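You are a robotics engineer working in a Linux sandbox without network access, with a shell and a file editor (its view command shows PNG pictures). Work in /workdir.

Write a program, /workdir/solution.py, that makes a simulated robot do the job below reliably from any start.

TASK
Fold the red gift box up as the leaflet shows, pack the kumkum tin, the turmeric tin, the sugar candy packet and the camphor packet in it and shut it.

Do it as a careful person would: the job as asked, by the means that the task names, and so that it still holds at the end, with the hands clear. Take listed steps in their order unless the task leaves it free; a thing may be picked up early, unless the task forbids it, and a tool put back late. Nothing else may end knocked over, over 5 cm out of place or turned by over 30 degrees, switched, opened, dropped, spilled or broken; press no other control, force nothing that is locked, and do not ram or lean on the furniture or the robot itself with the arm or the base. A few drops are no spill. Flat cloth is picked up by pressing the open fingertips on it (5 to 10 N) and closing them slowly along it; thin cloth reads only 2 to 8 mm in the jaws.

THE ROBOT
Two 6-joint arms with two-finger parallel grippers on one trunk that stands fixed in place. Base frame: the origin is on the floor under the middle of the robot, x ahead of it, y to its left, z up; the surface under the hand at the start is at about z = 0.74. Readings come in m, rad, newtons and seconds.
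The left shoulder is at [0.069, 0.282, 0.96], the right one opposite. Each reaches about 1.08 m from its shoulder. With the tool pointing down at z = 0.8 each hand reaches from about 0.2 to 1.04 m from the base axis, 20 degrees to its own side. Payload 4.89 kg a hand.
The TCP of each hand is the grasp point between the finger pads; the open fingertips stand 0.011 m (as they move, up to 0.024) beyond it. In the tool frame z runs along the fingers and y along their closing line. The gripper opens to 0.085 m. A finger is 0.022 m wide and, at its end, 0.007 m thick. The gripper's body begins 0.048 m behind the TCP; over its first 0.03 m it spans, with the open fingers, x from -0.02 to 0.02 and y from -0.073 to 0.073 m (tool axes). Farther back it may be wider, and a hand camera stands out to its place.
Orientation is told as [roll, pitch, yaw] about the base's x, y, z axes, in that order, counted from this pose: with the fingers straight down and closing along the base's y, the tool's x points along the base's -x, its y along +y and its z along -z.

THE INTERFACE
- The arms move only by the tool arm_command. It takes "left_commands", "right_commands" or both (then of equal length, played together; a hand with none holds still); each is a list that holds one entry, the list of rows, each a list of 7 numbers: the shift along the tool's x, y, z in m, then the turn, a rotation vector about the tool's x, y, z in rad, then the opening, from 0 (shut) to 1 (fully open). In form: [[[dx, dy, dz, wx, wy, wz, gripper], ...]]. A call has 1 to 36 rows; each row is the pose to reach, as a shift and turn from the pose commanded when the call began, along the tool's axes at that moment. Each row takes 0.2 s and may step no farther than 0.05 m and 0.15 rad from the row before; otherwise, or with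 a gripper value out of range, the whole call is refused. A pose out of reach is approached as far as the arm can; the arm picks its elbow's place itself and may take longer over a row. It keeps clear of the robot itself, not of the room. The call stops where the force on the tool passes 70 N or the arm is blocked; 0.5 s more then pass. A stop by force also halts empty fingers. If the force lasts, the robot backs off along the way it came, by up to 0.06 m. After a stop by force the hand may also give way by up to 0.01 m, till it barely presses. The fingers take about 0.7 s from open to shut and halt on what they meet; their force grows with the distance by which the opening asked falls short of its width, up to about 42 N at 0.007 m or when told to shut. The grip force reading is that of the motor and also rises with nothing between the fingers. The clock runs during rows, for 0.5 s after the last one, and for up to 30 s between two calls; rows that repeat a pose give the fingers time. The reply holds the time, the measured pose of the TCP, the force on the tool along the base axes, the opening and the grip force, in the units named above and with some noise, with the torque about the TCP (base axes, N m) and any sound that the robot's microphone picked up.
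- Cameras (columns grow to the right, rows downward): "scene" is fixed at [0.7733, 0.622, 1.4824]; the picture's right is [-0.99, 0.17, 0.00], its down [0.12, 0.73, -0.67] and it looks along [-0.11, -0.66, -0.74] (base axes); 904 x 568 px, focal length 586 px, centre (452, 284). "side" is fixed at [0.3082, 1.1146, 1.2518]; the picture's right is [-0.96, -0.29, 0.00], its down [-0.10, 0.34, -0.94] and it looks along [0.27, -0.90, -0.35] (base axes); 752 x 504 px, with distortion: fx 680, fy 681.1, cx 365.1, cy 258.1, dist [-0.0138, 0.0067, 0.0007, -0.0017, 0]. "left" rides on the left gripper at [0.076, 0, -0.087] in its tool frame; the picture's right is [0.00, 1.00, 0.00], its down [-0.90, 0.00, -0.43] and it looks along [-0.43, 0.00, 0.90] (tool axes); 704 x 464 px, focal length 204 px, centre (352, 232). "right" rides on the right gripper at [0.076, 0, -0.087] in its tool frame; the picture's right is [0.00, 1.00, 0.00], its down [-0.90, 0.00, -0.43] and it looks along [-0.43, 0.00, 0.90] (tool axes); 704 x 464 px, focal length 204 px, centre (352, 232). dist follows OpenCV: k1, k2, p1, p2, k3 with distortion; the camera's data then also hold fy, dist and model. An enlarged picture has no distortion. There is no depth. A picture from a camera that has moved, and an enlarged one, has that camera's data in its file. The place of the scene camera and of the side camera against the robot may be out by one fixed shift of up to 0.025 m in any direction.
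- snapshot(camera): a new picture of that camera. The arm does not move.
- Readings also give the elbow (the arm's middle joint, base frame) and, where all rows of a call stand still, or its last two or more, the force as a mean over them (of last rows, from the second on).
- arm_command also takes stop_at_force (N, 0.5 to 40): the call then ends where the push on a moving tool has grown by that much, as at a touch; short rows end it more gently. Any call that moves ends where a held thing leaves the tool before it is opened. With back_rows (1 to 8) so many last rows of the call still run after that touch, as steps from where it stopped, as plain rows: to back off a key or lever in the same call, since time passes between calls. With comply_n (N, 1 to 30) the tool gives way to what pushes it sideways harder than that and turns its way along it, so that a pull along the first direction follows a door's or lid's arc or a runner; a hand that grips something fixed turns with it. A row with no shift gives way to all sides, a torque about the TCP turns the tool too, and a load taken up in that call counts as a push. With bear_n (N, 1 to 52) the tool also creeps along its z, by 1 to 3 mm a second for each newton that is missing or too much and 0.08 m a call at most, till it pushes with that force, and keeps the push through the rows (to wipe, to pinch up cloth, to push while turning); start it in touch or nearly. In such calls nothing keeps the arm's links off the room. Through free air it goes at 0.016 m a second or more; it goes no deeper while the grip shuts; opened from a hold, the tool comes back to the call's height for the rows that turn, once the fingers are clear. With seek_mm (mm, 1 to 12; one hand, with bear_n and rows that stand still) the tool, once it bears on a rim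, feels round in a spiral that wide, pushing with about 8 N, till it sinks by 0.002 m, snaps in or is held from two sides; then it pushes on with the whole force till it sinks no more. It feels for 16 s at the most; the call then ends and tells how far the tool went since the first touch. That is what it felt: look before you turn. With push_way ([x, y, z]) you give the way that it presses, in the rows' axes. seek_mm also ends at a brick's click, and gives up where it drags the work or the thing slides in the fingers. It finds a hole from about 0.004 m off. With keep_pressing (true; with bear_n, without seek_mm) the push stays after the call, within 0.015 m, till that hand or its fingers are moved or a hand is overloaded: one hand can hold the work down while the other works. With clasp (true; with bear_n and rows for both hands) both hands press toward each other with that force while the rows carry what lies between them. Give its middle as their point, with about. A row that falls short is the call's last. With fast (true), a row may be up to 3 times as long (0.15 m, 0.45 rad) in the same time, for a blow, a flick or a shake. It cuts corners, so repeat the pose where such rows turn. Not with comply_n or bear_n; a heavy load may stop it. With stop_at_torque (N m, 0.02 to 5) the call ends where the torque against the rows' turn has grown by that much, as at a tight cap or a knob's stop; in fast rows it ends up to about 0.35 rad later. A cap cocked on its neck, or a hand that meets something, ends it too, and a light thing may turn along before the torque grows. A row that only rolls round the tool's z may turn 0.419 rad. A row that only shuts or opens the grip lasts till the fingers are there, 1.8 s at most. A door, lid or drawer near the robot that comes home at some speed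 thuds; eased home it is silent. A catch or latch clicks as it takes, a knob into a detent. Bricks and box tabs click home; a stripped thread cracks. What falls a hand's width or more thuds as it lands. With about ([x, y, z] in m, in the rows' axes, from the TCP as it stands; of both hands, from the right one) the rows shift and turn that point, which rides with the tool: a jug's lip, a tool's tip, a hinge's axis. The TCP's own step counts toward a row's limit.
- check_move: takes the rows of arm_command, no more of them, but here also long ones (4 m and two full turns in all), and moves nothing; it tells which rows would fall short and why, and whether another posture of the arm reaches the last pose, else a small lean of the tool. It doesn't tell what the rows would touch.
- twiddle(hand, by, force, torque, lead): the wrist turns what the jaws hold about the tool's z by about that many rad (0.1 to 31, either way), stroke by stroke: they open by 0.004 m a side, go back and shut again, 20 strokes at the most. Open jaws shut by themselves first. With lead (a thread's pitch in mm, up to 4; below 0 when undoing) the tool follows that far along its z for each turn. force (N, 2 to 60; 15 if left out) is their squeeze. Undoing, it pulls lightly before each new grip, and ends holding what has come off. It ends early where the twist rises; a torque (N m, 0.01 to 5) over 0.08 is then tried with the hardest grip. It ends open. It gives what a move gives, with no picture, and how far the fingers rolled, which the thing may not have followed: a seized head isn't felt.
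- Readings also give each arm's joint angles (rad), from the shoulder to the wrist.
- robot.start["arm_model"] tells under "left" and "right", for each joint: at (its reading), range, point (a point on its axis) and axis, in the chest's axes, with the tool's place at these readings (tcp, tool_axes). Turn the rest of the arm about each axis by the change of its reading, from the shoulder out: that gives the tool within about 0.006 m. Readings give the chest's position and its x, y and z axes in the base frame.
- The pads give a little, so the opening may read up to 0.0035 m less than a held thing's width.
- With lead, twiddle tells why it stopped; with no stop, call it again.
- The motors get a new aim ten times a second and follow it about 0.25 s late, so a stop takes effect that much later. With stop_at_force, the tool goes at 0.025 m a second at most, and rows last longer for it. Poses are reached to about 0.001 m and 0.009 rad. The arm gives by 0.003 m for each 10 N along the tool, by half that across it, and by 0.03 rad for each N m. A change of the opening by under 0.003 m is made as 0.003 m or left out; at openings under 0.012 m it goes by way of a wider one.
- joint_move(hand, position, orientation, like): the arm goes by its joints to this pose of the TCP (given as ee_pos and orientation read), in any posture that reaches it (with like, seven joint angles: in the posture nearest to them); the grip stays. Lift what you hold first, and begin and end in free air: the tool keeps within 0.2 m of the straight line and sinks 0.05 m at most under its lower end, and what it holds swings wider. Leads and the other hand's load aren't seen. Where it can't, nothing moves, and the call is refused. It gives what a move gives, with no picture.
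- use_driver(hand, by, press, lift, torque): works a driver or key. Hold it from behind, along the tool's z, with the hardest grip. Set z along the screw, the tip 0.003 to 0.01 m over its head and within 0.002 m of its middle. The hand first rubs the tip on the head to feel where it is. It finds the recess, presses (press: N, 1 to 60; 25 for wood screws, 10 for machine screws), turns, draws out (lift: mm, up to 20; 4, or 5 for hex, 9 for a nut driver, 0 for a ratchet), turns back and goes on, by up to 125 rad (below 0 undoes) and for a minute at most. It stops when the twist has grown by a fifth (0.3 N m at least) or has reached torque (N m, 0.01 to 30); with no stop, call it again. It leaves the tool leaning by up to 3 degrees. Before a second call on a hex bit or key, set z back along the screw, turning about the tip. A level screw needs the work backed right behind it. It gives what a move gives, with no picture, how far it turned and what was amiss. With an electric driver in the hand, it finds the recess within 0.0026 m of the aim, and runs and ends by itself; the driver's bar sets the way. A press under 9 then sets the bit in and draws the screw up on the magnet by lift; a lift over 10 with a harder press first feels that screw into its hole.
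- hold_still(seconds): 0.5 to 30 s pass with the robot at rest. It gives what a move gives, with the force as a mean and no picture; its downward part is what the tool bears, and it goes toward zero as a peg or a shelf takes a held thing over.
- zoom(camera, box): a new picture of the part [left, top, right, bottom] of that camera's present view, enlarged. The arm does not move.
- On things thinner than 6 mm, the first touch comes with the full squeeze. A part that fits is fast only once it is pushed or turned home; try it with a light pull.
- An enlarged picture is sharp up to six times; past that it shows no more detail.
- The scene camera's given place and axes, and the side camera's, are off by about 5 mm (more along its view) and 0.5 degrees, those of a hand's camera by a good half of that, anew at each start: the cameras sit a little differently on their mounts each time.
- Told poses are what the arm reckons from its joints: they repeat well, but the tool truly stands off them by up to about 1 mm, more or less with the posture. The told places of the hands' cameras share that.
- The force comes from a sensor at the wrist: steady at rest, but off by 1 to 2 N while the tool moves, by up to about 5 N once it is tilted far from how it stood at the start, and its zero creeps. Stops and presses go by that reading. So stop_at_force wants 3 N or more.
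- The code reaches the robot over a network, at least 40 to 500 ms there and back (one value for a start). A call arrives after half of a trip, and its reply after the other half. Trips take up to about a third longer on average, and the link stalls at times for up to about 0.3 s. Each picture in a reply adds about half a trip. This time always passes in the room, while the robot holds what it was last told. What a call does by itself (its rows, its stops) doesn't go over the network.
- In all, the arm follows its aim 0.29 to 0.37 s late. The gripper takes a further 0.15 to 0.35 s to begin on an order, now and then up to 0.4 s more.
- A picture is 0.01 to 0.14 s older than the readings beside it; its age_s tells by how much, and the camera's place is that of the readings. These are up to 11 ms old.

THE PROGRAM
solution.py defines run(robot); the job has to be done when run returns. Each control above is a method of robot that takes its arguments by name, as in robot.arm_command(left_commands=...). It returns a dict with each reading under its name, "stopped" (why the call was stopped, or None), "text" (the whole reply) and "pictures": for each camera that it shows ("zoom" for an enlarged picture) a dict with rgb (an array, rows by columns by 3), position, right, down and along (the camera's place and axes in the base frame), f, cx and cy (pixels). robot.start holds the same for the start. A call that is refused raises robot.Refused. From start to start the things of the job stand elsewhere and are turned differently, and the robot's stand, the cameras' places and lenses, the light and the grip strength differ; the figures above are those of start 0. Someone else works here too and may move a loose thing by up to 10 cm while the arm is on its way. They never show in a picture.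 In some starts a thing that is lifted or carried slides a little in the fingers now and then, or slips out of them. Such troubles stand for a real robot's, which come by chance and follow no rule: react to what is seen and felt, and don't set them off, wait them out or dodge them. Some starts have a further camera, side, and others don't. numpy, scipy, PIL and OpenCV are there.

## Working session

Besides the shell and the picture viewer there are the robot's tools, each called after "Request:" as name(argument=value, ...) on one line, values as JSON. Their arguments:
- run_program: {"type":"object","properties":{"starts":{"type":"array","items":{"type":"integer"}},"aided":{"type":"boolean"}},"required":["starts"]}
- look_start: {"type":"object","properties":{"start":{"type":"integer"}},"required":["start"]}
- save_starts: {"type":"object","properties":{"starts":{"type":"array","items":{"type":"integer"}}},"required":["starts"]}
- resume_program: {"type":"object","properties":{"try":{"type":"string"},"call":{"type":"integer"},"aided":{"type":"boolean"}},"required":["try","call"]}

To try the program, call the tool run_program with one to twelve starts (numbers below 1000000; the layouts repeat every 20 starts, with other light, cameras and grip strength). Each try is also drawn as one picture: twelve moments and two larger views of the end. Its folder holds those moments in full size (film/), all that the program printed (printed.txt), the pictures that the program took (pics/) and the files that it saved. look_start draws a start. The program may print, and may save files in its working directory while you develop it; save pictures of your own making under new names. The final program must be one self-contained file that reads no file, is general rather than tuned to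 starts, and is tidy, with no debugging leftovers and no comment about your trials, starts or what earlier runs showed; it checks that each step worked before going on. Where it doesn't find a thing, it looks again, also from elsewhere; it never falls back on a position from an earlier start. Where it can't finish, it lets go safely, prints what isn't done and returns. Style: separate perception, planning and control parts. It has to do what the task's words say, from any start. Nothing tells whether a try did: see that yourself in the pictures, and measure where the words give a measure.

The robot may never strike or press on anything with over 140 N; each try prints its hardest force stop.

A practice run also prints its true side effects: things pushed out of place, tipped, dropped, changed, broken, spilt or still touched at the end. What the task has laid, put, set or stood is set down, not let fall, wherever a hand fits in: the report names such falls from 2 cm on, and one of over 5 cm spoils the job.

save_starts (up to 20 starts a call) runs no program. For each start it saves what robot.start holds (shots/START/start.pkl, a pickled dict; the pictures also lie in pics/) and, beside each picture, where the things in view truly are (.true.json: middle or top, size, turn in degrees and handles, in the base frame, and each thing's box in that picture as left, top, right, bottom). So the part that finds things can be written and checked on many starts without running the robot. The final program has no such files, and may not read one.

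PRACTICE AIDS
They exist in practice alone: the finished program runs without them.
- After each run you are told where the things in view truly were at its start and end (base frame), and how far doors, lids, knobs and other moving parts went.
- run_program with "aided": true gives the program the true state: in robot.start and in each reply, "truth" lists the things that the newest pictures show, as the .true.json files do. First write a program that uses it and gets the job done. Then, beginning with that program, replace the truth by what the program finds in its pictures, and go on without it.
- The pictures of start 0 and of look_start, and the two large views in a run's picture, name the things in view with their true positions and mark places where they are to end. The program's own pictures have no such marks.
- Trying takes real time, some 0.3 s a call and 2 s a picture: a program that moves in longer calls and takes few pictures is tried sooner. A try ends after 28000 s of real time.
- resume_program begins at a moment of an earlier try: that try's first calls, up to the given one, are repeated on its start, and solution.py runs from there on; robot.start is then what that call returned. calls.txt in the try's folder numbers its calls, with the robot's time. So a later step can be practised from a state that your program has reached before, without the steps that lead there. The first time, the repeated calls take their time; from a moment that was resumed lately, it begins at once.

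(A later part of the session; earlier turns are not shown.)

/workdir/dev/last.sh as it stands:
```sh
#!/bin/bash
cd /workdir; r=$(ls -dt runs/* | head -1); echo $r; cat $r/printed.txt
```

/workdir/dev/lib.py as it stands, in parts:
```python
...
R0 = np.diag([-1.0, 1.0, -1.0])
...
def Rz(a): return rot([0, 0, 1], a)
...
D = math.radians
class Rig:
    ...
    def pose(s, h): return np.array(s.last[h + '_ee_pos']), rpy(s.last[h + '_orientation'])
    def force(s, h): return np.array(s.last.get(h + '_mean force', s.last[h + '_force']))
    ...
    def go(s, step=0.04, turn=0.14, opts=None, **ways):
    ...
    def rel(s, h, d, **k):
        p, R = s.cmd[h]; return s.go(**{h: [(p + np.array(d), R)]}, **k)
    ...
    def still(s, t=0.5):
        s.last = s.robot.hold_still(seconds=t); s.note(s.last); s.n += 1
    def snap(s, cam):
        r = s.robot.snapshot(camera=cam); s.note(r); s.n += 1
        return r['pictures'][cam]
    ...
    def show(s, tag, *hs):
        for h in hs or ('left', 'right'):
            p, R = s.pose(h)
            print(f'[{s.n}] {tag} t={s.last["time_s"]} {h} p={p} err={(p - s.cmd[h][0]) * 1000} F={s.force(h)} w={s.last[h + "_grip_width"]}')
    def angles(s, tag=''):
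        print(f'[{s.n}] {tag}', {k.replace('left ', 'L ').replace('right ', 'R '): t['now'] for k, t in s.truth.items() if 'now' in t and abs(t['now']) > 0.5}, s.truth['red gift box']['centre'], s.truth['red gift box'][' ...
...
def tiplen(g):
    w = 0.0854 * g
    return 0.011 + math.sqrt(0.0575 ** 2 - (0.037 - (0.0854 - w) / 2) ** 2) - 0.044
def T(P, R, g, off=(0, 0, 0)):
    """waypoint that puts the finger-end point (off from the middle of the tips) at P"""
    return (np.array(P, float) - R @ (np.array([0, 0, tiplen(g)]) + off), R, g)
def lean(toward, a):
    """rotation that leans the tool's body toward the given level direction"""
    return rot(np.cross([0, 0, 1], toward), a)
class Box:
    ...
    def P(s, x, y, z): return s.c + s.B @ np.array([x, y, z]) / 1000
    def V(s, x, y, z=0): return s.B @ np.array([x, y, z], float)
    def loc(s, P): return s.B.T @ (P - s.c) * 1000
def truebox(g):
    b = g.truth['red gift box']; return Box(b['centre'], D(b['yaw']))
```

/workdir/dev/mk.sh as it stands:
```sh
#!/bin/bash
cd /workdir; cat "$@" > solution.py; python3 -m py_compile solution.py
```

Request:
run_program(starts=[19], aided=true)

```text
start 19: the program ran to its end; ended at 42 s after 26 calls; force stops 0; side effects: gift box is still touched; picture: runs/005_start19/film.png
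truly, at the start (base frame, m): red gift box middle [0.545, -0.045, 0.741], turned -82.0 degrees; kumkum tin middle [0.494, 0.258, 0.752], turned -173.0 degrees; red gift box inside top [0.549, -0.044, 0.743], turned -82.0 degrees; turmeric tin middle [0.793, 0.18, 0.752], turned -133.0 degrees; sugar candy packet middle [0.529, -0.378, 0.752], turned -49.0 degrees; camphor packet middle [0.72, -0.213, 0.751], turned 140.0 degrees; red gift box right inner wall middle [0.571, -0.225, 0.741], turned to 0.0 degrees (shut 90.0, open 0.0); red gift box right wall top middle [0.567, -0.195, 0.741], turned to 0.0 degrees (shut 90.0, open 0.0); red gift box right outer wall middle [0.562, -0.165, 0.741], turned to -0.0 degrees (shut 90.0, open 0.0); red gift box right front ear middle [0.48, -0.17, 0.741], turned to -0.0 degrees (shut 90.0, open 0.0); red gift box right back ear middle [0.643, -0.147, 0.741], turned to 0.0 degrees (shut 90.0, open 0.0); red gift box left inner wall middle [0.52, 0.135, 0.741], turned to 0.0 degrees (shut 90.0, open 0.0); red gift box front wall middle [0.462, -0.057, 0.741], turned to 0.0 degrees (shut 90.0, open 0.0); red gift box left back ear middle [0.611, 0.08, 0.741], turned to 0.0 degrees (shut 90.0, open 0.0); red gift box left lid wing middle [0.697, 0.08, 0.741], turned to 0.0 degrees (shut 90.0, open 0.0); red gift box left wall top middle [0.524, 0.105, 0.741], turned to 0.0 degrees (shut 90.0, open 0.0)
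truly, at the end (base frame, m): red gift box middle [0.547, -0.045, 0.741], turned -83.0 degrees; kumkum tin middle [0.494, 0.258, 0.752], turned -173.0 degrees; red gift box inside top [0.551, -0.044, 0.743], turned -83.0 degrees; turmeric tin middle [0.793, 0.18, 0.752], turned -133.0 degrees; sugar candy packet middle [0.529, -0.378, 0.752], turned -49.0 degrees; camphor packet middle [0.72, -0.213, 0.751], turned 140.0 degrees; red gift box right outer wall middle [0.562, -0.165, 0.742], turned to 0.0 degrees (shut 90.0, open 0.0); red gift box front wall middle [0.464, -0.055, 0.742], turned to 0.0 degrees (shut 90.0, open 0.0); red gift box right back ear middle [0.644, -0.148, 0.742], turned to 0.0 degrees (shut 90.0, open 0.0); red gift box back wall middle [0.63, -0.034, 0.741], turned to 0.0 degrees (shut 90.0, open 0.0); red gift box left front ear middle [0.45, 0.059, 0.742], turned to -0.0 degrees (shut 90.0, open 0.0); red gift box right wall top middle [0.566, -0.195, 0.742], turned to -0.0 degrees (shut 90.0, open 0.0); red gift box right front ear middle [0.48, -0.169, 0.742], turned to 0.0 degrees (shut 90.0, open 0.0); red gift box right inner wall middle [0.57, -0.225, 0.742], turned to -0.0 degrees (shut 90.0, open 0.0); red gift box left outer wall middle [0.531, 0.075, 0.742], turned to 0.0 degrees (shut 90.0, open 0.0); red gift box right lid wing middle [0.726, -0.124, 0.742], turned to 0.0 degrees (shut 90.0, open 0.0)
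truly, parts that move: red gift box right inner wall turns from 90 (shut) to 0 (open) degrees: 0 at the start, 0 to 0 on the way, -0 at the end; red gift box right wall top turns from 90 (shut) to 0 (open) degrees: 0 at the start, 0 to 0 on the way, -0 at the end; red gift box right outer wall turns from 90 (shut) to 0 (open) degrees: -0 at the start, -0 to -0 on the way, 0 at the end; red gift box right front ear turns from 90 (shut) to 0 (open) degrees: -0 at the start, -0 to -0 on the way, 0 at the end; red gift box right back ear turns from 90 (shut) to 0 (open) degrees: 0 at the start, 0 to 0 on the way, 0 at the end; red gift box left inner wall turns from 90 (shut) to 0 (open) degrees: 0 at the start, 0 to 0 on the way, 0 at the end; red gift box front wall turns from 90 (shut) to 0 (open) degrees: 0 at the start, 0 to 0 on the way, 0 at the end; red gift box left back ear turns from 90 (shut) to 0 (open) degrees: 0 at the start, 0 to 0 on the way, 0 at the end
0.1004  0.77  ] err=[0.  0.  0.1] F=[0.21 1.5  2.28] w=0.0
[5] table t=11.9 left p=[ 0.4103 -0.0186  0.7562] err=[ 0.2976 -0.0696 -0.0168] F=[0.2 0.3 0.4] w=0.0
[6] table t=13.3 left p=[ 0.4103 -0.0186  0.7562] err=[ 0.2976 -0.0696 -0.0168] F=[-0.15 -0.02  0.39] w=0.0
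tip [ -44.8897 -129.7149   -8.0168]
[7] off table t=15.0 left p=[ 0.4102 -0.0187  0.765 ] err=[ 0.1976 -0.1696  0.1832] F=[-0.05  0.07  0.09] w=0.0
[8] y -124.0 t=16.7 left p=[ 0.4163 -0.0177  0.7649] err=[ 0.356  -0.0046  0.0832] F=[-0.49 -0.13  0.01] w=0.0
[8] y -124.0 t=16.7 right p=[ 0.5846 -0.1004  0.77  ] err=[0.  0.  0.1] F=[0.27 1.45 2.32] w=0.0
[9] y -123.0 t=18.4 left p=[ 0.417  -0.0171  0.765 ] err=[0.0658 0.4562 0.1832] F=[-0.46 -0.04 -0.11] w=0.0
[9] y -123.0 t=18.4 right p=[ 0.5846 -0.1004  0.77  ] err=[0.  0.  0.1] F=[0.27 1.49 2.34] w=0.0
[10] y -122.0 t=20.1 left p=[ 0.4177 -0.0179  0.7649] err=[-0.2245 -0.4829  0.0832] F=[-0.49 -0.05 -0.08] w=0.0
[10] y -122.0 t=20.1 right p=[ 0.5846 -0.1004  0.77  ] err=[0.  0.  0.1] F=[0.2  1.43 2.37] w=0.0
[11] y -121.0 t=21.8 left p=[ 0.4188 -0.0176  0.7651] err=[-0.1148 -0.3221  0.2832] F=[-1.56  0.52  0.  ] w=0.0
[11] y -121.0 t=21.8 right p=[ 0.5847 -0.1005  0.77  ] err=[ 0.1 -0.1  0.1] F=[0.78 1.17 2.36] w=0.0
[12] y -120.0 t=23.5 left p=[ 0.42   -0.0176  0.7651] err=[ 0.095  -0.4613  0.2832] F=[-1.93  0.63  0.16] w=0.0
[12] y -120.0 t=23.5 right p=[ 0.5847 -0.1005  0.77  ] err=[ 0.1 -0.1  0.1] F=[1.09 1.02 2.27] w=0.0
[13] a 3 t=25.4 left p=[ 0.4192 -0.0176  0.7678] err=[ 0.509  -0.2907  0.1571] F=[ 0.05  0.16 -0.22] w=0.0
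[14]  {} [0.547, -0.045, 0.741] -83.0 0
[15] a 6 t=27.8 left p=[ 0.4191 -0.0175  0.7708] err=[ 0.1894 -0.2215  0.3387] F=[-0.14  0.47 -0.15] w=0.0
[16]  {} [0.547, -0.045, 0.741] -83.0 0
[17] a 10 t=30.3 left p=[ 0.4198 -0.0166  0.774 ] err=[ 0.3699  0.6055 -0.1938] F=[-0.11  0.   -0.32] w=0.0
[18]  {} [0.547, -0.045, 0.741] -83.0 0
[19] a 15 t=32.8 left p=[ 0.4204 -0.0173  0.7788] err=[-0.0398 -0.2364  0.007 ] F=[-0.47  0.03 -0.34] w=0.0
[20]  {} [0.547, -0.045, 0.741] -83.0 0
[21] a 20 t=35.3 left p=[ 0.4221 -0.017   0.7814] err=[ 0.2574 -0.1336 -0.039 ] F=[-0.56  0.18 -0.21] w=0.0
[22]  {} [0.547, -0.045, 0.741] -83.0 0
[23] a 30 t=38.1 left p=[ 0.4264 -0.016   0.7889] err=[ 0.6181  0.3128 -0.2168] F=[ 0.21  0.17 -0.15] w=0.0
[24]  {} [0.547, -0.045, 0.741] -83.0 0
[25] a 45 t=41.2 left p=[ 0.4342 -0.015   0.7993] err=[-0.08    0.1184  0.1178] F=[-0.04  0.02 -0.05] w=0.0
[26]  {} [0.547, -0.045, 0.741] -83.0 0
```

```bash
cd /workdir; dev/last.sh | grep -v -E "elbow|chest|torque|orient|gripper_f" | cut -c1-260 | head -70
```

```text
runs/005_start19
[2] above t=5.5 left p=[ 0.4105 -0.0188  0.7764] err=[ 0.4976 -0.2696  0.1832] F=[-0.2  0.2  0.4] w=0.0
[2] above t=5.5 right p=[ 0.5843 -0.1005  0.7813] err=[-0.0295 -0.0511  0.3277] F=[0.4 1.3 0.9] w=0.0
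time_s: 5.5
left_ee_pos: [0.4105, -0.0188, 0.7764]
left_force: [-0.2, 0.2, 0.4]
left_grip_width: 0.0
left_joint angles: [0.656, 0.511, 0.0, 1.983, 2.496, 1.571, 0.796]
right_ee_pos: [0.5843, -0.1005, 0.7813]
right_force: [0.4, 1.3, 0.9]
right_grip_width: 0.0
right_joint angles: [0.148, 0.649, 0.0, 1.716, 2.079, 1.124, -1.625]
left joints allow a turn about the tool's z of: [3.84, -2.269]
right joints allow a turn about the tool's z of: [4.538, -1.396]
STOP 3 stopped in row 1 (right hand): the force on the tool changed by as much as was asked; the commanded pose now lies on the row's line, as far along as the tool got
[3] hold t=7.4 right p=[ 0.5846 -0.1004  0.7699] err=[0. 0. 0.] F=[0.1 1.1 2.3] w=0.0
time_s: 7.4
left_ee_pos: [0.4103, -0.0187, 0.7764]
left_force: [0.0, 0.4, 0.6]
left_grip_width: 0.0
left_joint angles: [0.656, 0.511, 0.0, 1.983, 2.498, 1.571, 0.796]
right_ee_pos: [0.5846, -0.1004, 0.7699]
right_force: [0.1, 1.1, 2.3]
right_grip_width: 0.0
right_joint angles: [0.148, 0.668, 0.0, 1.721, 2.103, 1.124, -1.623]
right joints allow a turn about the tool's z of: [4.538, -1.396]
stopped in row 1 (right hand): the force on the tool changed by as much as was asked; the commanded pose now lies on the row's line, as far along as the tool got
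[4] hold t=8.8 right p=[ 0.5846 -0.1004  0.77  ] err=[0.  0.  0.1] F=[0.21 1.5  2.28] w=0.0
[5] table t=11.9 left p=[ 0.4103 -0.0186  0.7562] err=[ 0.2976 -0.0696 -0.0168] F=[0.2 0.3 0.4] w=0.0
[6] table t=13.3 left p=[ 0.4103 -0.0186  0.7562] err=[ 0.2976 -0.0696 -0.0168] F=[-0.15 -0.02  0.39] w=0.0
tip [ -44.8897 -129.7149   -8.0168]
[7] off table t=15.0 left p=[ 0.4102 -0.0187  0.765 ] err=[ 0.1976 -0.1696  0.1832] F=[-0.05  0.07  0.09] w=0.0
[8] y -124.0 t=16.7 left p=[ 0.4163 -0.0177  0.7649] err=[ 0.356  -0.0046  0.0832] F=[-0.49 -0.13  0.01] w=0.0
[8] y -124.0 t=16.7 right p=[ 0.5846 -0.1004  0.77  ] err=[0.  0.  0.1] F=[0.27 1.45 2.32] w=0.0
[9] y -123.0 t=18.4 left p=[ 0.417  -0.0171  0.765 ] err=[0.0658 0.4562 0.1832] F=[-0.46 -0.04 -0.11] w=0.0
[9] y -123.0 t=18.4 right p=[ 0.5846 -0.1004  0.77  ] err=[0.  0.  0.1] F=[0.27 1.49 2.34] w=0.0
[10] y -122.0 t=20.1 left p=[ 0.4177 -0.0179  0.7649] err=[-0.2245 -0.4829  0.0832] F=[-0.49 -0.05 -0.08] w=0.0
[10] y -122.0 t=20.1 right p=[ 0.5846 -0.1004  0.77  ] err=[0.  0.  0.1] F=[0.2  1.43 2.37] w=0.0
[11] y -121.0 t=21.8 left p=[ 0.4188 -0.0176  0.7651] err=[-0.1148 -0.3221  0.2832] F=[-1.56  0.52  0.  ] w=0.0
[11] y -121.0 t=21.8 right p=[ 0.5847 -0.1005  0.77  ] err=[ 0.1 -0.1  0.1] F=[0.78 1.17 2.36] w=0.0
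[12] y -120.0 t=23.5 left p=[ 0.42   -0.0176  0.7651] err=[ 0.095  -0.4613  0.2832] F=[-1.93  0.63  0.16] w=0.0
[12] y -120.0 t=23.5 right p=[ 0.5847 -0.1005  0.77  ] err=[ 0.1 -0.1  0.1] F=[1.09 1.02 2.27] w=0.0
[13] a 3 t=25.4 left p=[ 0.4192 -0.0176  0.7678] err=[ 0.509  -0.2907  0.1571] F=[ 0.05  0.16 -0.22] w=0.0
[14]  {} [0.547, -0.045, 0.741] -83.0 0
[15] a 6 t=27.8 left p=[ 0.4191 -0.0175  0.7708] err=[ 0.1894 -0.2215  0.3387] F=[-0.14  0.47 -0.15] w=0.0
[16]  {} [0.547, -0.045, 0.741] -83.0 0
[17] a 10 t=30.3 left p=[ 0.4198 -0.0166  0.774 ] err=[ 0.3699  0.6055 -0.1938] F=[-0.11  0.   -0.32] w=0.0
[18]  {} [0.547, -0.045, 0.741] -83.0 0
[19] a 15 t=32.8 left p=[ 0.4204 -0.0173  0.7788] err=[-0.0398 -0.2364  0.007 ] F=[-0.47  0.03 -0.34] w=0.0
[20]  {} [0.547, -0.045, 0.741] -83.0 0
[21] a 20 t=35.3 left p=[ 0.4221 -0.017   0.7814] err=[ 0.2574 -0.1336 -0.039 ] F=[-0.56  0.18 -0.21] w=0.0
[22]  {} [0.547, -0.045, 0.741] -83.0 0
[23] a 30 t=38.1 left p=[ 0.4264 -0.016   0.7889] err=[ 0.6181  0.3128 -0.2168] F=[ 0.21  0.17 -0.15] w=0.0
[24]  {} [0.547, -0.045, 0.741] -83.0 0
[25] a 45 t=41.2 left p=[ 0.4342 -0.015   0.7993] err=[-0.08    0.1184  0.1178] F=[-0.04  0.02 -0.05] w=0.0
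[26]  {} [0.547, -0.045, 0.741] -83.0 0
```

```bash
cd /workdir; cat > dev/e2.py <<'EOF'
def run(robot):
    g = Rig(robot); b = truebox(g)
    Rr = lean(b.V(1, 0.6), D(30)) @ Rz(b.yaw + D(180)) @ R0
    Rl = Rz(b.yaw + D(90)) @ R0
    g.go(right=[T(b.P(50, 25, 150), Rr, 0)], left=[T(b.P(-45, -130, 150), Rl, 0)])
    g.go(right=[T(b.P(50, 25, 14), Rr, 0)], left=[T(b.P(-45, -130, 6), Rl, 0)])
    g.rel('right', [0, 0, -0.03], step=.003, opts=dict(stop_at_force=4)); g.show('hold', 'right')
    g.rel('right', [0, 0, -0.004]); g.still(); g.show('hold', 'right')
    for z in (2, 1, 0, -1, -2):
        g.go(left=[T(b.P(-45, -130, z), Rl, 0)] * 3); g.show(f'z {z}', 'left')
    g.go(left=[T(b.P(-45, -130, 0.6), Rl, 0)] * 3); g.show('off table', 'left')
    for y in np.arange(-123, -119.9, 1):
        g.go(left=[T(b.P(-45, y, 0.6), Rl, 0)] * 3); g.show(f'y {y}', 'left')
    r = 111.3 - 56.3 - 2.5
    for a in (2, 4, 6, 10, 15, 20, 30, 45):
        g.go(left=[T(b.P(-45, -56.3 - 11 - r * math.cos(D(a)) , 0.6 + r * math.sin(D(a)) * (1 if a < 20 else .9)), Rl, 0)] * 3, step=0.003); g.show(f'a {a}', 'left'); g.angles()
EOF
dev/mk.sh dev/lib.py dev/e2.py
```

```text
(no output)
```

Request:
run_program(starts=[8], aided=true)

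```text
start 8: the program ran to its end; ended at 39 s after 23 calls; force stops 0; side effects: gift box is still touched; picture: runs/006_start8/film.png
truly, at the start (base frame, m): red gift box middle [0.673, 0.044, 0.741], turned -105.0 degrees; kumkum tin middle [0.829, 0.307, 0.752], turned -103.0 degrees; red gift box inside top [0.677, 0.043, 0.743], turned -105.0 degrees; turmeric tin middle [0.65, 0.378, 0.752], turned 56.0 degrees; sugar candy packet middle [0.759, -0.269, 0.752], turned 164.0 degrees; camphor packet middle [0.803, -0.172, 0.751], turned 57.0 degrees; red gift box left front ear middle [0.624, 0.177, 0.741], turned to -0.0 degrees (shut 90.0, open 0.0); red gift box right inner wall middle [0.625, -0.131, 0.741], turned to 0.0 degrees (shut 90.0, open 0.0); red gift box front wall middle [0.593, 0.067, 0.741], turned to 0.0 degrees (shut 90.0, open 0.0); red gift box right wall top middle [0.633, -0.102, 0.741], turned to 0.0 degrees (shut 90.0, open 0.0); red gift box right front ear middle [0.563, -0.044, 0.741], turned to -0.0 degrees (shut 90.0, open 0.0); red gift box right outer wall middle [0.641, -0.072, 0.741], turned to -0.0 degrees (shut 90.0, open 0.0); red gift box left outer wall middle [0.705, 0.161, 0.741], turned to -0.0 degrees (shut 90.0, open 0.0); red gift box left wall top middle [0.714, 0.191, 0.741], turned to 0.0 degrees (shut 90.0, open 0.0); red gift box left inner wall middle [0.722, 0.22, 0.741], turned to 0.0 degrees (shut 90.0, open 0.0); red gift box right back ear middle [0.722, -0.088, 0.741], turned to 0.0 degrees (shut 90.0, open 0.0)
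truly, at the end (base frame, m): red gift box middle [0.675, 0.044, 0.741], turned -106.0 degrees; kumkum tin middle [0.829, 0.307, 0.752], turned -103.0 degrees; red gift box inside top [0.679, 0.043, 0.743], turned -106.0 degrees; turmeric tin middle [0.65, 0.378, 0.752], turned 56.0 degrees; sugar candy packet middle [0.759, -0.269, 0.752], turned 164.0 degrees; camphor packet middle [0.803, -0.172, 0.751], turned 57.0 degrees; red gift box right outer wall middle [0.641, -0.072, 0.741], turned to 0.0 degrees (shut 90.0, open 0.0); red gift box front wall middle [0.595, 0.068, 0.742], turned to 1.0 degrees (shut 90.0, open 0.0); red gift box right back ear middle [0.722, -0.089, 0.741], turned to 0.0 degrees (shut 90.0, open 0.0); red gift box back wall middle [0.756, 0.021, 0.741], turned to 0.0 degrees (shut 90.0, open 0.0); red gift box left front ear middle [0.628, 0.177, 0.742], turned to -0.0 degrees (shut 90.0, open 0.0); red gift box right wall top middle [0.633, -0.102, 0.742], turned to -0.0 degrees (shut 90.0, open 0.0); red gift box right inner wall middle [0.624, -0.131, 0.742], turned to -0.0 degrees (shut 90.0, open 0.0); red gift box right front ear middle [0.564, -0.043, 0.742], turned to 0.0 degrees (shut 90.0, open 0.0); red gift box right lid wing middle [0.807, -0.101, 0.741], turned to 0.0 degrees (shut 90.0, open 0.0); red gift box left outer wall middle [0.709, 0.16, 0.742], turned to 0.0 degrees (shut 90.0, open 0.0)
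truly, parts that move: red gift box left front ear turns from 90 (shut) to 0 (open) degrees: -0 at the start, -0 to -0 on the way, -0 at the end; red gift box right inner wall turns from 90 (shut) to 0 (open) degrees: 0 at the start, 0 to 0 on the way, -0 at the end; red gift box front wall turns from 90 (shut) to 0 (open) degrees: 0 at the start, 0 to 1.1 on the way, 1 at the end; red gift box right wall top turns from 90 (shut) to 0 (open) degrees: 0 at the start, 0 to 0 on the way, -0 at the end; red gift box right front ear turns from 90 (shut) to 0 (open) degrees: -0 at the start, -0 to -0 on the way, 0 at the end; red gift box right outer wall turns from 90 (shut) to 0 (open) degrees: -0 at the start, -0 to -0 on the way, 0 at the end; red gift box left outer wall turns from 90 (shut) to 0 (open) degrees: -0 at the start, -0 to -0 on the way, 0 at the end; red gift box left wall top turns from 90 (shut) to 0 (open) degrees: 0 at the start, 0 to 0 on the way, 0 at the end
0226  0.7693] err=[0. 0. 0.] F=[-0.3  0.7  2.4] w=0.0
[5] hold t=8.9 right p=[ 0.6877 -0.0224  0.7687] err=[-0.1  0.2  3.4] F=[-2.37  0.5   9.  ] w=0.0
[6] z 2 t=10.5 left p=[0.5589 0.1211 0.7664] err=[-0.1765 -0.0131  0.1832] F=[-0.2   0.55  0.01] w=0.0
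[7] z 1 t=12.0 left p=[0.5585 0.1212 0.7654] err=[-0.5765  0.0869  0.1832] F=[-0.37  0.34  0.18] w=0.0
[8] z 0 t=13.6 left p=[0.5586 0.1212 0.7648] err=[-0.4765  0.0869  0.5832] F=[-0.28  0.11  0.04] w=0.0
[9] z -1 t=15.2 left p=[0.5585 0.1213 0.7637] err=[-0.5765  0.1869  0.4832] F=[ 0.21  0.11 -0.04] w=0.0
[10] z -2 t=16.8 left p=[0.5593 0.1217 0.763 ] err=[0.2235 0.5869 0.7832] F=[ 0.87 -0.11  1.3 ] w=0.0
[11] off table t=18.3 left p=[0.5589 0.1215 0.7652] err=[-0.1765  0.3869  0.3832] F=[ 0.27  0.13 -0.14] w=0.0
[12] y -123.0 t=19.9 left p=[0.5662 0.119  0.765 ] err=[ 0.362  -0.3014  0.1832] F=[-0.05  0.05 -0.06] w=0.0
[13] y -122.0 t=21.5 left p=[0.5662 0.119  0.765 ] err=[-0.6039 -0.0426  0.1832] F=[0.01 0.25 0.08] w=0.0
[14] y -121.0 t=23.1 left p=[0.5669 0.1188 0.7654] err=[-0.8698  0.0162  0.5832] F=[-2.01  1.18  0.01] w=0.0
[15] y -120.0 t=24.6 left p=[0.5683 0.1188 0.7652] err=[-0.4358  0.2751  0.3832] F=[-2.91  1.73  0.98] w=0.0
[16] a 2 t=26.2 left p=[0.5682 0.1184 0.7661] err=[-0.7598 -0.0649 -0.549 ] F=[-2.35  2.05 -0.96] w=0.0
[16]  {'front wall': 0.7} [0.675, 0.044, 0.741] -106.0 0
[17] a 4 t=27.8 left p=[0.5688 0.1184 0.7684] err=[-0.2525 -0.0401 -0.079 ] F=[-0.04  0.02 -0.22] w=0.0
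[17]  {'front wall': 1.1} [0.675, 0.044, 0.741] -106.0 0
[18] a 6 t=29.4 left p=[0.5686 0.1185 0.7705] err=[-0.6067  0.1013  0.1955] F=[-0.02 -0.23 -0.45] w=0.0
[18]  {'front wall': 1.1} [0.675, 0.044, 0.741] -106.0 0
[19] a 10 t=31.1 left p=[0.5697 0.1179 0.7738] err=[ 0.0006 -0.3668 -0.1333] F=[-0.22  0.02 -0.18] w=0.0
[19]  {'front wall': 1.1} [0.675, 0.044, 0.741] -106.0 0
[20] a 15 t=32.9 left p=[0.5702 0.1187 0.7779] err=[-0.4569  0.6898 -0.5048] F=[ 0.12  0.01 -0.2 ] w=0.0
[20]  {'front wall': 1.1} [0.675, 0.044, 0.741] -106.0 0
[21] a 20 t=34.5 left p=[0.5716 0.1179 0.7814] err=[-0.3872  0.2463  0.4228] F=[ 0.15  0.21 -0.48] w=0.0
[21]  {'front wall': 1.1} [0.675, 0.044, 0.741] -106.0 0
[22] a 30 t=36.5 left p=[0.5752 0.117  0.7886] err=[-0.5229  0.3473  0.1582] F=[0.25 0.53 0.02] w=0.0
[22]  {'front wall': 1.1} [0.675, 0.044, 0.741] -106.0 0
[23] a 45 t=38.8 left p=[0.5832 0.1149 0.7985] err=[-0.5819  0.4066  0.2724] F=[-0.21  0.06 -0.18] w=0.0
[23]  {'front wall': 1.0} [0.675, 0.044, 0.741] -106.0 0
```

```bash
cd /workdir; cat >> dev/lib.py <<'EOF'
def brief(g, b, tag, h, *names):
    p, R = g.pose(h); tip = b.loc(p + R @ [0, 0, tiplen(g.grip[h])])
    print(f'[{g.n}] {tag} tip={np.round(tip, 1)} F={np.round(b.B.T @ g.force(h), 1)}', *[g.truth[n]['now'] if n in g.truth else None for n in names])
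EOF
cat > dev/e2.py <<'EOF'
def run(robot):
    g = Rig(robot); b = truebox(g)
    Rr = lean(b.V(0.6, 1), D(25)) @ Rz(b.yaw + D(180)) @ R0
    Rl = Rz(b.yaw + D(90)) @ R0
    X = -25
    g.go(right=[T(b.P(X, 30, 150), Rr, 0)], left=[T(b.P(X, -130, 150), Rl, 0)])
    g.go(right=[T(b.P(X, 30, 14), Rr, 0)], left=[T(b.P(X, -130, 6), Rl, 0)])
    g.rel('right', [0, 0, -0.03], step=.003, opts=dict(stop_at_force=4))
    g.rel('right', [0, 0, -0.008]); g.still(); brief(g, b, 'hold', 'right')
    g.go(left=[T(b.P(X, -130, -0.5), Rl, 0)] * 3)
    for y in np.arange(-122, -117.9, 1):
        g.go(left=[T(b.P(X, y, -0.5), Rl, 0)] * 3); brief(g, b, f'y {y}', 'left')
    r = 111.3 - 56.3 - 4.3
    for a in (2, 4, 6, 10, 15, 20, 30, 45, 60):
        g.go(left=[T(b.P(X, -56.3 - 11 - r * math.cos(D(a)) , -0.5 + r * math.sin(D(a)) * (1 if a < 20 else .9)), Rl, 0)] * 3, step=0.003); brief(g, b, f'a {a}', 'left', 'front wall')
    g.rel('left', b.V(0, -0.04, 0)); brief(g, b, 'off', 'left', 'front wall')
    g.still(5); g.snap('left'); g.angles()
EOF
dev/mk.sh dev/lib.py dev/e2.py
```

```text
(no output)
```

Request:
run_program(starts=[8], aided=true)

```text
start 8: the program ran to its end; ended at 43 s after 23 calls; force stops 0; side effects: gift box is still touched; picture: runs/007_start8/film.png
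truly, at the start (base frame, m): red gift box middle [0.673, 0.044, 0.741], turned -105.0 degrees; kumkum tin middle [0.829, 0.307, 0.752], turned -103.0 degrees; red gift box inside top [0.677, 0.043, 0.743], turned -105.0 degrees; turmeric tin middle [0.65, 0.378, 0.752], turned 56.0 degrees; sugar candy packet middle [0.759, -0.269, 0.752], turned 164.0 degrees; camphor packet middle [0.803, -0.172, 0.751], turned 57.0 degrees; red gift box left front ear middle [0.624, 0.177, 0.741], turned to -0.0 degrees (shut 90.0, open 0.0); red gift box right inner wall middle [0.625, -0.131, 0.741], turned to 0.0 degrees (shut 90.0, open 0.0); red gift box front wall middle [0.593, 0.067, 0.741], turned to 0.0 degrees (shut 90.0, open 0.0); red gift box right wall top middle [0.633, -0.102, 0.741], turned to 0.0 degrees (shut 90.0, open 0.0); red gift box right front ear middle [0.563, -0.044, 0.741], turned to -0.0 degrees (shut 90.0, open 0.0); red gift box right outer wall middle [0.641, -0.072, 0.741], turned to -0.0 degrees (shut 90.0, open 0.0); red gift box left outer wall middle [0.705, 0.161, 0.741], turned to -0.0 degrees (shut 90.0, open 0.0); red gift box left wall top middle [0.714, 0.191, 0.741], turned to 0.0 degrees (shut 90.0, open 0.0); red gift box left inner wall middle [0.722, 0.22, 0.741], turned to 0.0 degrees (shut 90.0, open 0.0); red gift box right back ear middle [0.722, -0.088, 0.741], turned to 0.0 degrees (shut 90.0, open 0.0)
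truly, at the end (base frame, m): red gift box middle [0.677, 0.043, 0.741], turned -105.0 degrees; kumkum tin middle [0.829, 0.307, 0.752], turned -103.0 degrees; red gift box inside top [0.681, 0.042, 0.743], turned -105.0 degrees; turmeric tin middle [0.65, 0.378, 0.752], turned 56.0 degrees; sugar candy packet middle [0.759, -0.269, 0.752], turned 164.0 degrees; camphor packet middle [0.803, -0.172, 0.751], turned 57.0 degrees; red gift box back wall middle [0.758, 0.021, 0.742], turned to 0.0 degrees (shut 90.0, open 0.0); red gift box front wall middle [0.597, 0.065, 0.744], turned to 6.2 degrees (shut 90.0, open 0.0); red gift box left back ear middle [0.787, 0.132, 0.742], turned to 0.0 degrees (shut 90.0, open 0.0); red gift box left outer wall middle [0.709, 0.16, 0.742], turned to 0.1 degrees (shut 90.0, open 0.0); red gift box left front ear middle [0.628, 0.176, 0.744], turned to 0.0 degrees (shut 90.0, open 0.0); red gift box lid middle [0.838, -0.001, 0.742], turned to 0.0 degrees (shut 90.0, open 0.0); red gift box left wall top middle [0.718, 0.19, 0.742], turned to -0.0 degrees (shut 90.0, open 0.0); red gift box right back ear middle [0.726, -0.089, 0.742], turned to 0.0 degrees (shut 90.0, open 0.0); red gift box right outer wall middle [0.645, -0.073, 0.742], turned to 0.1 degrees (shut 90.0, open 0.0); red gift box left lid wing middle [0.866, 0.097, 0.742], turned to 0.0 degrees (shut 90.0, open 0.0)
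truly, parts that move: red gift box left front ear turns from 90 (shut) to 0 (open) degrees: -0 at the start, -0 to -0 on the way, 0 at the end; red gift box right inner wall turns from 90 (shut) to 0 (open) degrees: 0 at the start, 0 to 0 on the way, 0 at the end; red gift box front wall turns from 90 (shut) to 0 (open) degrees: 0 at the start, 0 to 14 on the way, 6.2 at the end; red gift box right wall top turns from 90 (shut) to 0 (open) degrees: 0 at the start, 0 to 0 on the way, 0 at the end; red gift box right front ear turns from 90 (shut) to 0 (open) degrees: -0 at the start, -0 to -0 on the way, -0 at the end; red gift box right outer wall turns from 90 (shut) to 0 (open) degrees: -0 at the start, -0 to 0.2 on the way, 0.1 at the end; red gift box left outer wall turns from 90 (shut) to 0 (open) degrees: -0 at the start, -0 to 0.1 on the way, 0.1 at the end; red gift box left wall top turns from 90 (shut) to 0 (open) degrees: 0 at the start, 0 to 0 on the way, -0 at the end
STOP 3 stopped in row 5 (right hand): the force on the tool changed by as much as was asked; the commanded pose now lies on the row's line, as far along as the tool got
[5] hold tip=[-25.4  29.9   5.5] F=[ 1.1 -3.5 15.6]
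[7] y -122.0 tip=[ -25.4 -122.6   -0.2] F=[ 0.  -0.2 -0.2]
[8] y -121.0 tip=[ -25.5 -122.5   -0.1] F=[-0.5 -3.1  0.1]
[9] y -120.0 tip=[ -25.1 -122.1   -0.1] F=[-1.5 -4.2  0.5]
[10] y -119.0 tip=[ -25.2 -121.4   -0.1] F=[-0.2 -6.   0.9]
[11] y -118.0 tip=[ -25.2 -121.    -0.1] F=[-0.4 -6.9  1.2]
[12] a 2 tip=[ -25.1 -120.9    1. ] F=[-0.5 -6.1 -0.9] 1.1
[13] a 4 tip=[ -25.  -120.5    2.1] F=[-0.6 -6.  -1.2] 2.2
[14] a 6 tip=[ -25.1 -120.7    4. ] F=[-0.6 -5.9 -2. ] 4.2
[15] a 10 tip=[ -25.1 -119.8    7.6] F=[-0.1 -6.1 -2. ] 7.8
[16] a 15 tip=[ -25.6 -119.    11.5] F=[-0.1 -6.8 -2.1] 9.4
[17] a 20 tip=[ -25.2 -118.4   13.9] F=[-1.  -6.8 -2.3] 9.9
[18] a 30 tip=[ -25.3 -115.8   21. ] F=[ -0.8 -10.6  -1.8] 14.0
[19] a 45 tip=[ -25.  -103.3   31.8] F=[-0.  -0.2 -0.2] 6.2
[20] a 60 tip=[-25.1 -92.6  39.7] F=[ 0.2 -0.2 -0.3] 6.2
[21] off tip=[ -25.2 -133.    40.2] F=[-0.1  0.2  0.2] 6.2
[23]  {'front wall': 6.2} [0.677, 0.043, 0.741] -105.0 0
```

```bash
cd /workdir; cat > dev/e2.py <<'EOF'
def run(robot):
    g = Rig(robot); b = truebox(g)
    Rr = lean(b.V(0.8, 1), D(35)) @ Rz(b.yaw + D(180)) @ R0
    Rl = Rz(b.yaw + D(90)) @ R0
    X = -25
    g.go(right=[T(b.P(X+10, 0, 150), Rr, 0)], left=[T(b.P(X, -130, 150), Rl, 0)])
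    g.go(right=[T(b.P(X+10, 0, 16), Rr, 0)], left=[T(b.P(X, -130, 6), Rl, 0)])
    g.rel('right', [0, 0, -0.03], step=.003, opts=dict(stop_at_force=4))
    g.rel('right', [0, 0, -0.011]); g.still(); brief(g, b, 'hold', 'right')
    g.go(left=[T(b.P(X, -130, -0.5), Rl, 0)] * 3)
    g.go(left=[T(b.P(X, -118.5, -0.5), Rl, 0)] * 3, step=0.004); brief(g, b, f'y', 'left')
    r = 111.3 - 56.3 - 3.8
    def way(a, ph):
        R = lean(b.V(0, -1), D(ph)) @ Rl
        return T(b.P(X, -56.3 - r * math.cos(D(a)), -0.5 + r * math.sin(D(a)) * .95), R, 0, off=(np.sign((R.T @ b.V(0, 1))[0]) * 0.011, 0, 0))
    for a in (4, 8, 12, 16, 20, 30, 45):
        g.go(left=[way(a, max(0, a - 16) * .6)] * 3, step=0.003); brief(g, b, f'a {a}', 'left', 'front wall')
    R = lean(b.V(0, -1), D(18)) @ Rl; off = (np.sign((R.T @ b.V(0, 1))[0]) * 0.011, 0, 0)
    for a in (60, 75, 90, 105, 120, 135):
        y = -56.3 - 36 / math.tan(D(a)) - 1.5
        g.go(left=[T(b.P(X, y, 37.5), R, 0, off)] * 3, step=0.005); brief(g, b, f'a {a}', 'left', 'front wall')
        g.go(left=[T(b.P(X, y - 30, 37.5), R, 0, off)] * 3, step=0.01); brief(g, b, f'   off', 'left', 'front wall')
    g.still(10); g.snap('left'); g.angles()
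EOF
dev/mk.sh dev/lib.py dev/e2.py
```

```text
(no output)
```

Request:
run_program(starts=[8], aided=true)

```text
start 8: the program ran to its end; ended at 66 s after 28 calls; force stops 0; side effects: gift box is still touched; picture: runs/008_start8/film.png
truly, at the start (base frame, m): red gift box middle [0.673, 0.044, 0.741], turned -105.0 degrees; kumkum tin middle [0.829, 0.307, 0.752], turned -103.0 degrees; red gift box inside top [0.677, 0.043, 0.743], turned -105.0 degrees; turmeric tin middle [0.65, 0.378, 0.752], turned 56.0 degrees; sugar candy packet middle [0.759, -0.269, 0.752], turned 164.0 degrees; camphor packet middle [0.803, -0.172, 0.751], turned 57.0 degrees; red gift box left front ear middle [0.624, 0.177, 0.741], turned to -0.0 degrees (shut 90.0, open 0.0); red gift box right inner wall middle [0.625, -0.131, 0.741], turned to 0.0 degrees (shut 90.0, open 0.0); red gift box front wall middle [0.593, 0.067, 0.741], turned to 0.0 degrees (shut 90.0, open 0.0); red gift box right wall top middle [0.633, -0.102, 0.741], turned to 0.0 degrees (shut 90.0, open 0.0); red gift box right front ear middle [0.563, -0.044, 0.741], turned to -0.0 degrees (shut 90.0, open 0.0); red gift box right outer wall middle [0.641, -0.072, 0.741], turned to -0.0 degrees (shut 90.0, open 0.0); red gift box left outer wall middle [0.705, 0.161, 0.741], turned to -0.0 degrees (shut 90.0, open 0.0); red gift box left wall top middle [0.714, 0.191, 0.741], turned to 0.0 degrees (shut 90.0, open 0.0); red gift box left inner wall middle [0.722, 0.22, 0.741], turned to 0.0 degrees (shut 90.0, open 0.0); red gift box right back ear middle [0.722, -0.088, 0.741], turned to 0.0 degrees (shut 90.0, open 0.0)
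truly, at the end (base frame, m): red gift box middle [0.675, 0.044, 0.741], turned -106.0 degrees; kumkum tin middle [0.829, 0.307, 0.752], turned -103.0 degrees; red gift box inside top [0.679, 0.043, 0.743], turned -106.0 degrees; turmeric tin middle [0.65, 0.378, 0.752], turned 56.0 degrees; sugar candy packet middle [0.759, -0.269, 0.752], turned 164.0 degrees; camphor packet middle [0.803, -0.172, 0.751], turned 57.0 degrees; red gift box front wall middle [0.594, 0.067, 0.741], turned to 0.0 degrees (shut 90.0, open 0.0); red gift box back wall middle [0.756, 0.022, 0.742], turned to 0.0 degrees (shut 90.0, open 0.0); red gift box left front ear middle [0.626, 0.177, 0.742], turned to 0.0 degrees (shut 90.0, open 0.0); red gift box left outer wall middle [0.707, 0.161, 0.742], turned to 0.1 degrees (shut 90.0, open 0.0); red gift box right outer wall middle [0.643, -0.072, 0.741], turned to 0.0 degrees (shut 90.0, open 0.0); red gift box left back ear middle [0.785, 0.133, 0.742], turned to 0.0 degrees (shut 90.0, open 0.0); red gift box right back ear middle [0.724, -0.089, 0.742], turned to 0.0 degrees (shut 90.0, open 0.0); red gift box left wall top middle [0.716, 0.19, 0.742], turned to -0.0 degrees (shut 90.0, open 0.0); red gift box right front ear middle [0.565, -0.044, 0.742], turned to 0.0 degrees (shut 90.0, open 0.0); red gift box lid middle [0.835, 0.0, 0.742], turned to -0.0 degrees (shut 90.0, open 0.0)
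truly, parts that move: red gift box left front ear turns from 90 (shut) to 0 (open) degrees: -0 at the start, -0 to -0 on the way, 0 at the end; red gift box right inner wall turns from 90 (shut) to 0 (open) degrees: 0 at the start, 0 to 0 on the way, 0 at the end; red gift box front wall turns from 90 (shut) to 0 (open) degrees: 0 at the start, 0 to 8.6 on the way, 0 at the end; red gift box right wall top turns from 90 (shut) to 0 (open) degrees: 0 at the start, 0 to 0 on the way, 0 at the end; red gift box right front ear turns from 90 (shut) to 0 (open) degrees: -0 at the start, -0 to -0 on the way, 0 at the end; red gift box right outer wall turns from 90 (shut) to 0 (open) degrees: -0 at the start, -0 to -0 on the way, 0 at the end; red gift box left outer wall turns from 90 (shut) to 0 (open) degrees: -0 at the start, -0 to 0.2 on the way, 0.1 at the end; red gift box left wall top turns from 90 (shut) to 0 (open) degrees: 0 at the start, 0 to 0 on the way, -0 at the end
STOP 3 stopped in row 5 (right hand): the force on the tool changed by as much as was asked; the commanded pose now lies on the row's line, as far along as the tool got
[5] hold tip=[-15.1   0.2   7.1] F=[ 2.2 -6.4 24.4]
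[7] y tip=[ -25.2 -121.5    0.4] F=[-0.6 -7.4  2. ]
[8] a 4 tip=[ -25.3 -121.3    2.6] F=[-0.2 -6.2 -1. ] 2.4
[9] a 8 tip=[ -25.2 -120.7    5.7] F=[-0.5 -5.6 -2.1] 5.6
[10] a 12 tip=[ -25.2 -119.9    8.5] F=[-1.2 -6.6 -2.9] 8.6
[11] a 16 tip=[ -24.1 -116.6   13.5] F=[ 0.3 -0.  -0.3] 0.0
[12] a 20 tip=[ -24.8 -115.4   17. ] F=[ 0.3 -0.1 -0.7] 0.0
[13] a 30 tip=[ -24.6 -111.3   22.9] F=[-0.4  0.1 -0.5] 0.0
[14] a 45 tip=[ -25.  -103.2   31.5] F=[-0.3  0.  -0.2] 0.0
[15] a 60 tip=[-24.5 -89.2  34.5] F=[-0.5  0.3 -0.4] 0.0
[16]    off tip=[ -24.6 -119.6   34.6] F=[-0.7  0.4 -0.1] 0.0
[17] a 75 tip=[-25.  -78.3  34.6] F=[-0.4 -0.   0.5] 0.0
[18]    off tip=[ -24.6 -108.    34.6] F=[-0.7  0.4 -0.3] 0.0
[19] a 90 tip=[-25.1 -68.5  34.8] F=[-0.3  0.2 -0.2] 0.0
[20]    off tip=[-24.6 -98.1  34.6] F=[-0.2 -0.2 -0.3] 0.0
[21] a 105 tip=[-24.7 -59.3  35.1] F=[-0.5  0.1 -0.1] 0.0
[22]    off tip=[-25.2 -88.8  35.3] F=[-0.2  0.2 -0.1] 0.0
[23] a 120 tip=[-24.4 -47.9  35. ] F=[-0.1 -0.1 -0.3] 0.0
[24]    off tip=[-24.5 -77.4  35.3] F=[-0.4  0.2 -0.4] 0.0
[25] a 135 tip=[-24.3 -32.4  34.8] F=[-0.4  0.  -0.5] 0.0
[26]    off tip=[-24.6 -62.3  35.3] F=[-0.8  0.  -0.6] 0.0
[28]  {} [0.675, 0.044, 0.741] -106.0 0
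```

```bash
cd /workdir; sed -i 's/-118.5, -0.5/-115.0, -1.0/; s/r = 111.3 - 56.3 - 3.8/r = 111.3 - 56.3 - 7.3/; s/-0.5 + r \* math.sin(D(a)) \* .95/-1.0 + r * math.sin(D(a)) * 1.03/' dev/e2.py; dev/mk.sh dev/lib.py dev/e2.py
```

```text
(no output)
```

Request:
run_program(starts=[8], aided=true)

```text
start 8: the program ran to its end; ended at 67 s after 28 calls; force stops 0; side effects: gift box is still touched; picture: runs/009_start8/film.png
truly, at the start (base frame, m): red gift box middle [0.673, 0.044, 0.741], turned -105.0 degrees; kumkum tin middle [0.829, 0.307, 0.752], turned -103.0 degrees; red gift box inside top [0.677, 0.043, 0.743], turned -105.0 degrees; turmeric tin middle [0.65, 0.378, 0.752], turned 56.0 degrees; sugar candy packet middle [0.759, -0.269, 0.752], turned 164.0 degrees; camphor packet middle [0.803, -0.172, 0.751], turned 57.0 degrees; red gift box left front ear middle [0.624, 0.177, 0.741], turned to -0.0 degrees (shut 90.0, open 0.0); red gift box right inner wall middle [0.625, -0.131, 0.741], turned to 0.0 degrees (shut 90.0, open 0.0); red gift box front wall middle [0.593, 0.067, 0.741], turned to 0.0 degrees (shut 90.0, open 0.0); red gift box right wall top middle [0.633, -0.102, 0.741], turned to 0.0 degrees (shut 90.0, open 0.0); red gift box right front ear middle [0.563, -0.044, 0.741], turned to -0.0 degrees (shut 90.0, open 0.0); red gift box right outer wall middle [0.641, -0.072, 0.741], turned to -0.0 degrees (shut 90.0, open 0.0); red gift box left outer wall middle [0.705, 0.161, 0.741], turned to -0.0 degrees (shut 90.0, open 0.0); red gift box left wall top middle [0.714, 0.191, 0.741], turned to 0.0 degrees (shut 90.0, open 0.0); red gift box left inner wall middle [0.722, 0.22, 0.741], turned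 to 0.0 degrees (shut 90.0, open 0.0); red gift box right back ear middle [0.722, -0.088, 0.741], turned to 0.0 degrees (shut 90.0, open 0.0)
truly, at the end (base frame, m): red gift box middle [0.677, 0.044, 0.741], turned -106.0 degrees; kumkum tin middle [0.829, 0.307, 0.752], turned -103.0 degrees; red gift box inside top [0.681, 0.043, 0.743], turned -106.0 degrees; turmeric tin middle [0.65, 0.378, 0.752], turned 56.0 degrees; sugar candy packet middle [0.759, -0.269, 0.752], turned 164.0 degrees; camphor packet middle [0.803, -0.172, 0.751], turned 57.0 degrees; red gift box front wall middle [0.596, 0.066, 0.742], turned to 0.0 degrees (shut 90.0, open 0.0); red gift box back wall middle [0.758, 0.021, 0.742], turned to 0.0 degrees (shut 90.0, open 0.0); red gift box left front ear middle [0.629, 0.176, 0.742], turned to 0.1 degrees (shut 90.0, open 0.0); red gift box left outer wall middle [0.71, 0.16, 0.742], turned to 0.1 degrees (shut 90.0, open 0.0); red gift box right outer wall middle [0.644, -0.073, 0.742], turned to 0.3 degrees (shut 90.0, open 0.0); red gift box left back ear middle [0.788, 0.131, 0.742], turned to 0.1 degrees (shut 90.0, open 0.0); red gift box right back ear middle [0.725, -0.089, 0.742], turned to 0.0 degrees (shut 90.0, open 0.0); red gift box left wall top middle [0.718, 0.19, 0.742], turned to -0.0 degrees (shut 90.0, open 0.0); red gift box right front ear middle [0.566, -0.044, 0.742], turned to 0.0 degrees (shut 90.0, open 0.0); red gift box lid middle [0.837, -0.002, 0.742], turned to -0.0 degrees (shut 90.0, open 0.0)
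truly, parts that move: red gift box left front ear turns from 90 (shut) to 0 (open) degrees: -0 at the start, -0 to 0.1 on the way, 0.1 at the end; red gift box right inner wall turns from 90 (shut) to 0 (open) degrees: 0 at the start, 0 to 0 on the way, 0 at the end; red gift box front wall turns from 90 (shut) to 0 (open) degrees: 0 at the start, 0 to 14.2 on the way, 0 at the end; red gift box right wall top turns from 90 (shut) to 0 (open) degrees: 0 at the start, 0 to 0 on the way, 0 at the end; red gift box right front ear turns from 90 (shut) to 0 (open) degrees: -0 at the start, -0 to -0 on the way, 0 at the end; red gift box right outer wall turns from 90 (shut) to 0 (open) degrees: -0 at the start, -0 to 0.3 on the way, 0.3 at the end; red gift box left outer wall turns from 90 (shut) to 0 (open) degrees: -0 at the start, -0 to 0.1 on the way, 0.1 at the end; red gift box left wall top turns from 90 (shut) to 0 (open) degrees: 0 at the start, 0 to 0 on the way, -0 at the end
STOP 3 stopped in row 5 (right hand): the force on the tool changed by as much as was asked; the commanded pose now lies on the row's line, as far along as the tool got
[5] hold tip=[-15.2   0.3   7.2] F=[ 1.9 -5.9 24.5]
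[7] y tip=[ -24.8 -118.8   -0.8] F=[ -1.1 -11.3   2.5]
[8] a 4 tip=[ -24.8 -118.9    1. ] F=[ -0.4 -10.9  -0.4] 1.8
[9] a 8 tip=[ -24.9 -118.4    4.5] F=[ -1.  -11.2  -1.4] 5.4
[10] a 12 tip=[ -25.2 -117.6    7.8] F=[-0.8 -9.9 -2.2] 8.8
[11] a 16 tip=[ -25.  -117.2   11.2] F=[-0.3 -9.  -2.7] 12.3
[12] a 20 tip=[ -25.  -116.1   14. ] F=[-0.2 -9.  -2.6] 14.2
[13] a 30 tip=[ -25.2 -109.1   22.4] F=[-0.2  0.1 -0. ] 0.0
[14] a 45 tip=[ -25.1 -100.7   31.1] F=[-0.8 -0.  -0. ] 0.0
[15] a 60 tip=[-24.5 -89.3  34.2] F=[-0.6  0.2 -0.3] 0.0
[16]    off tip=[ -25.2 -119.4   34. ] F=[-0.3  0.4 -0.1] 0.0
[17] a 75 tip=[-24.6 -78.5  34.8] F=[-0.5  0.2 -0. ] 0.0
[18]    off tip=[ -25.  -108.5   34.4] F=[-0.3  0.1 -0.3] 0.0
[19] a 90 tip=[-24.9 -69.1  34.4] F=[-0.7 -0.3 -0.3] 0.0
[20]    off tip=[-25.1 -98.3  34.2] F=[-0.5  0.1  0.1] 0.0
[21] a 105 tip=[-25.3 -58.8  34.6] F=[ 0.1 -0.3  0. ] 0.0
[22]    off tip=[-25.  -89.2  34.2] F=[-0.6  0.2  0.1] 0.0
[23] a 120 tip=[-24.6 -47.7  35.3] F=[-0.2  0.3 -0.1] 0.0
[24]    off tip=[-25.  -77.5  34.4] F=[-0.9  0.  -0.1] 0.0
[25] a 135 tip=[-25.3 -32.4  34.1] F=[-0.9 -0.1 -0.1] 0.0
[26]    off tip=[-25.1 -62.5  34.3] F=[-0.1 -0.1 -0.4] 0.0
[28]  {} [0.677, 0.044, 0.741] -106.0 0
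```

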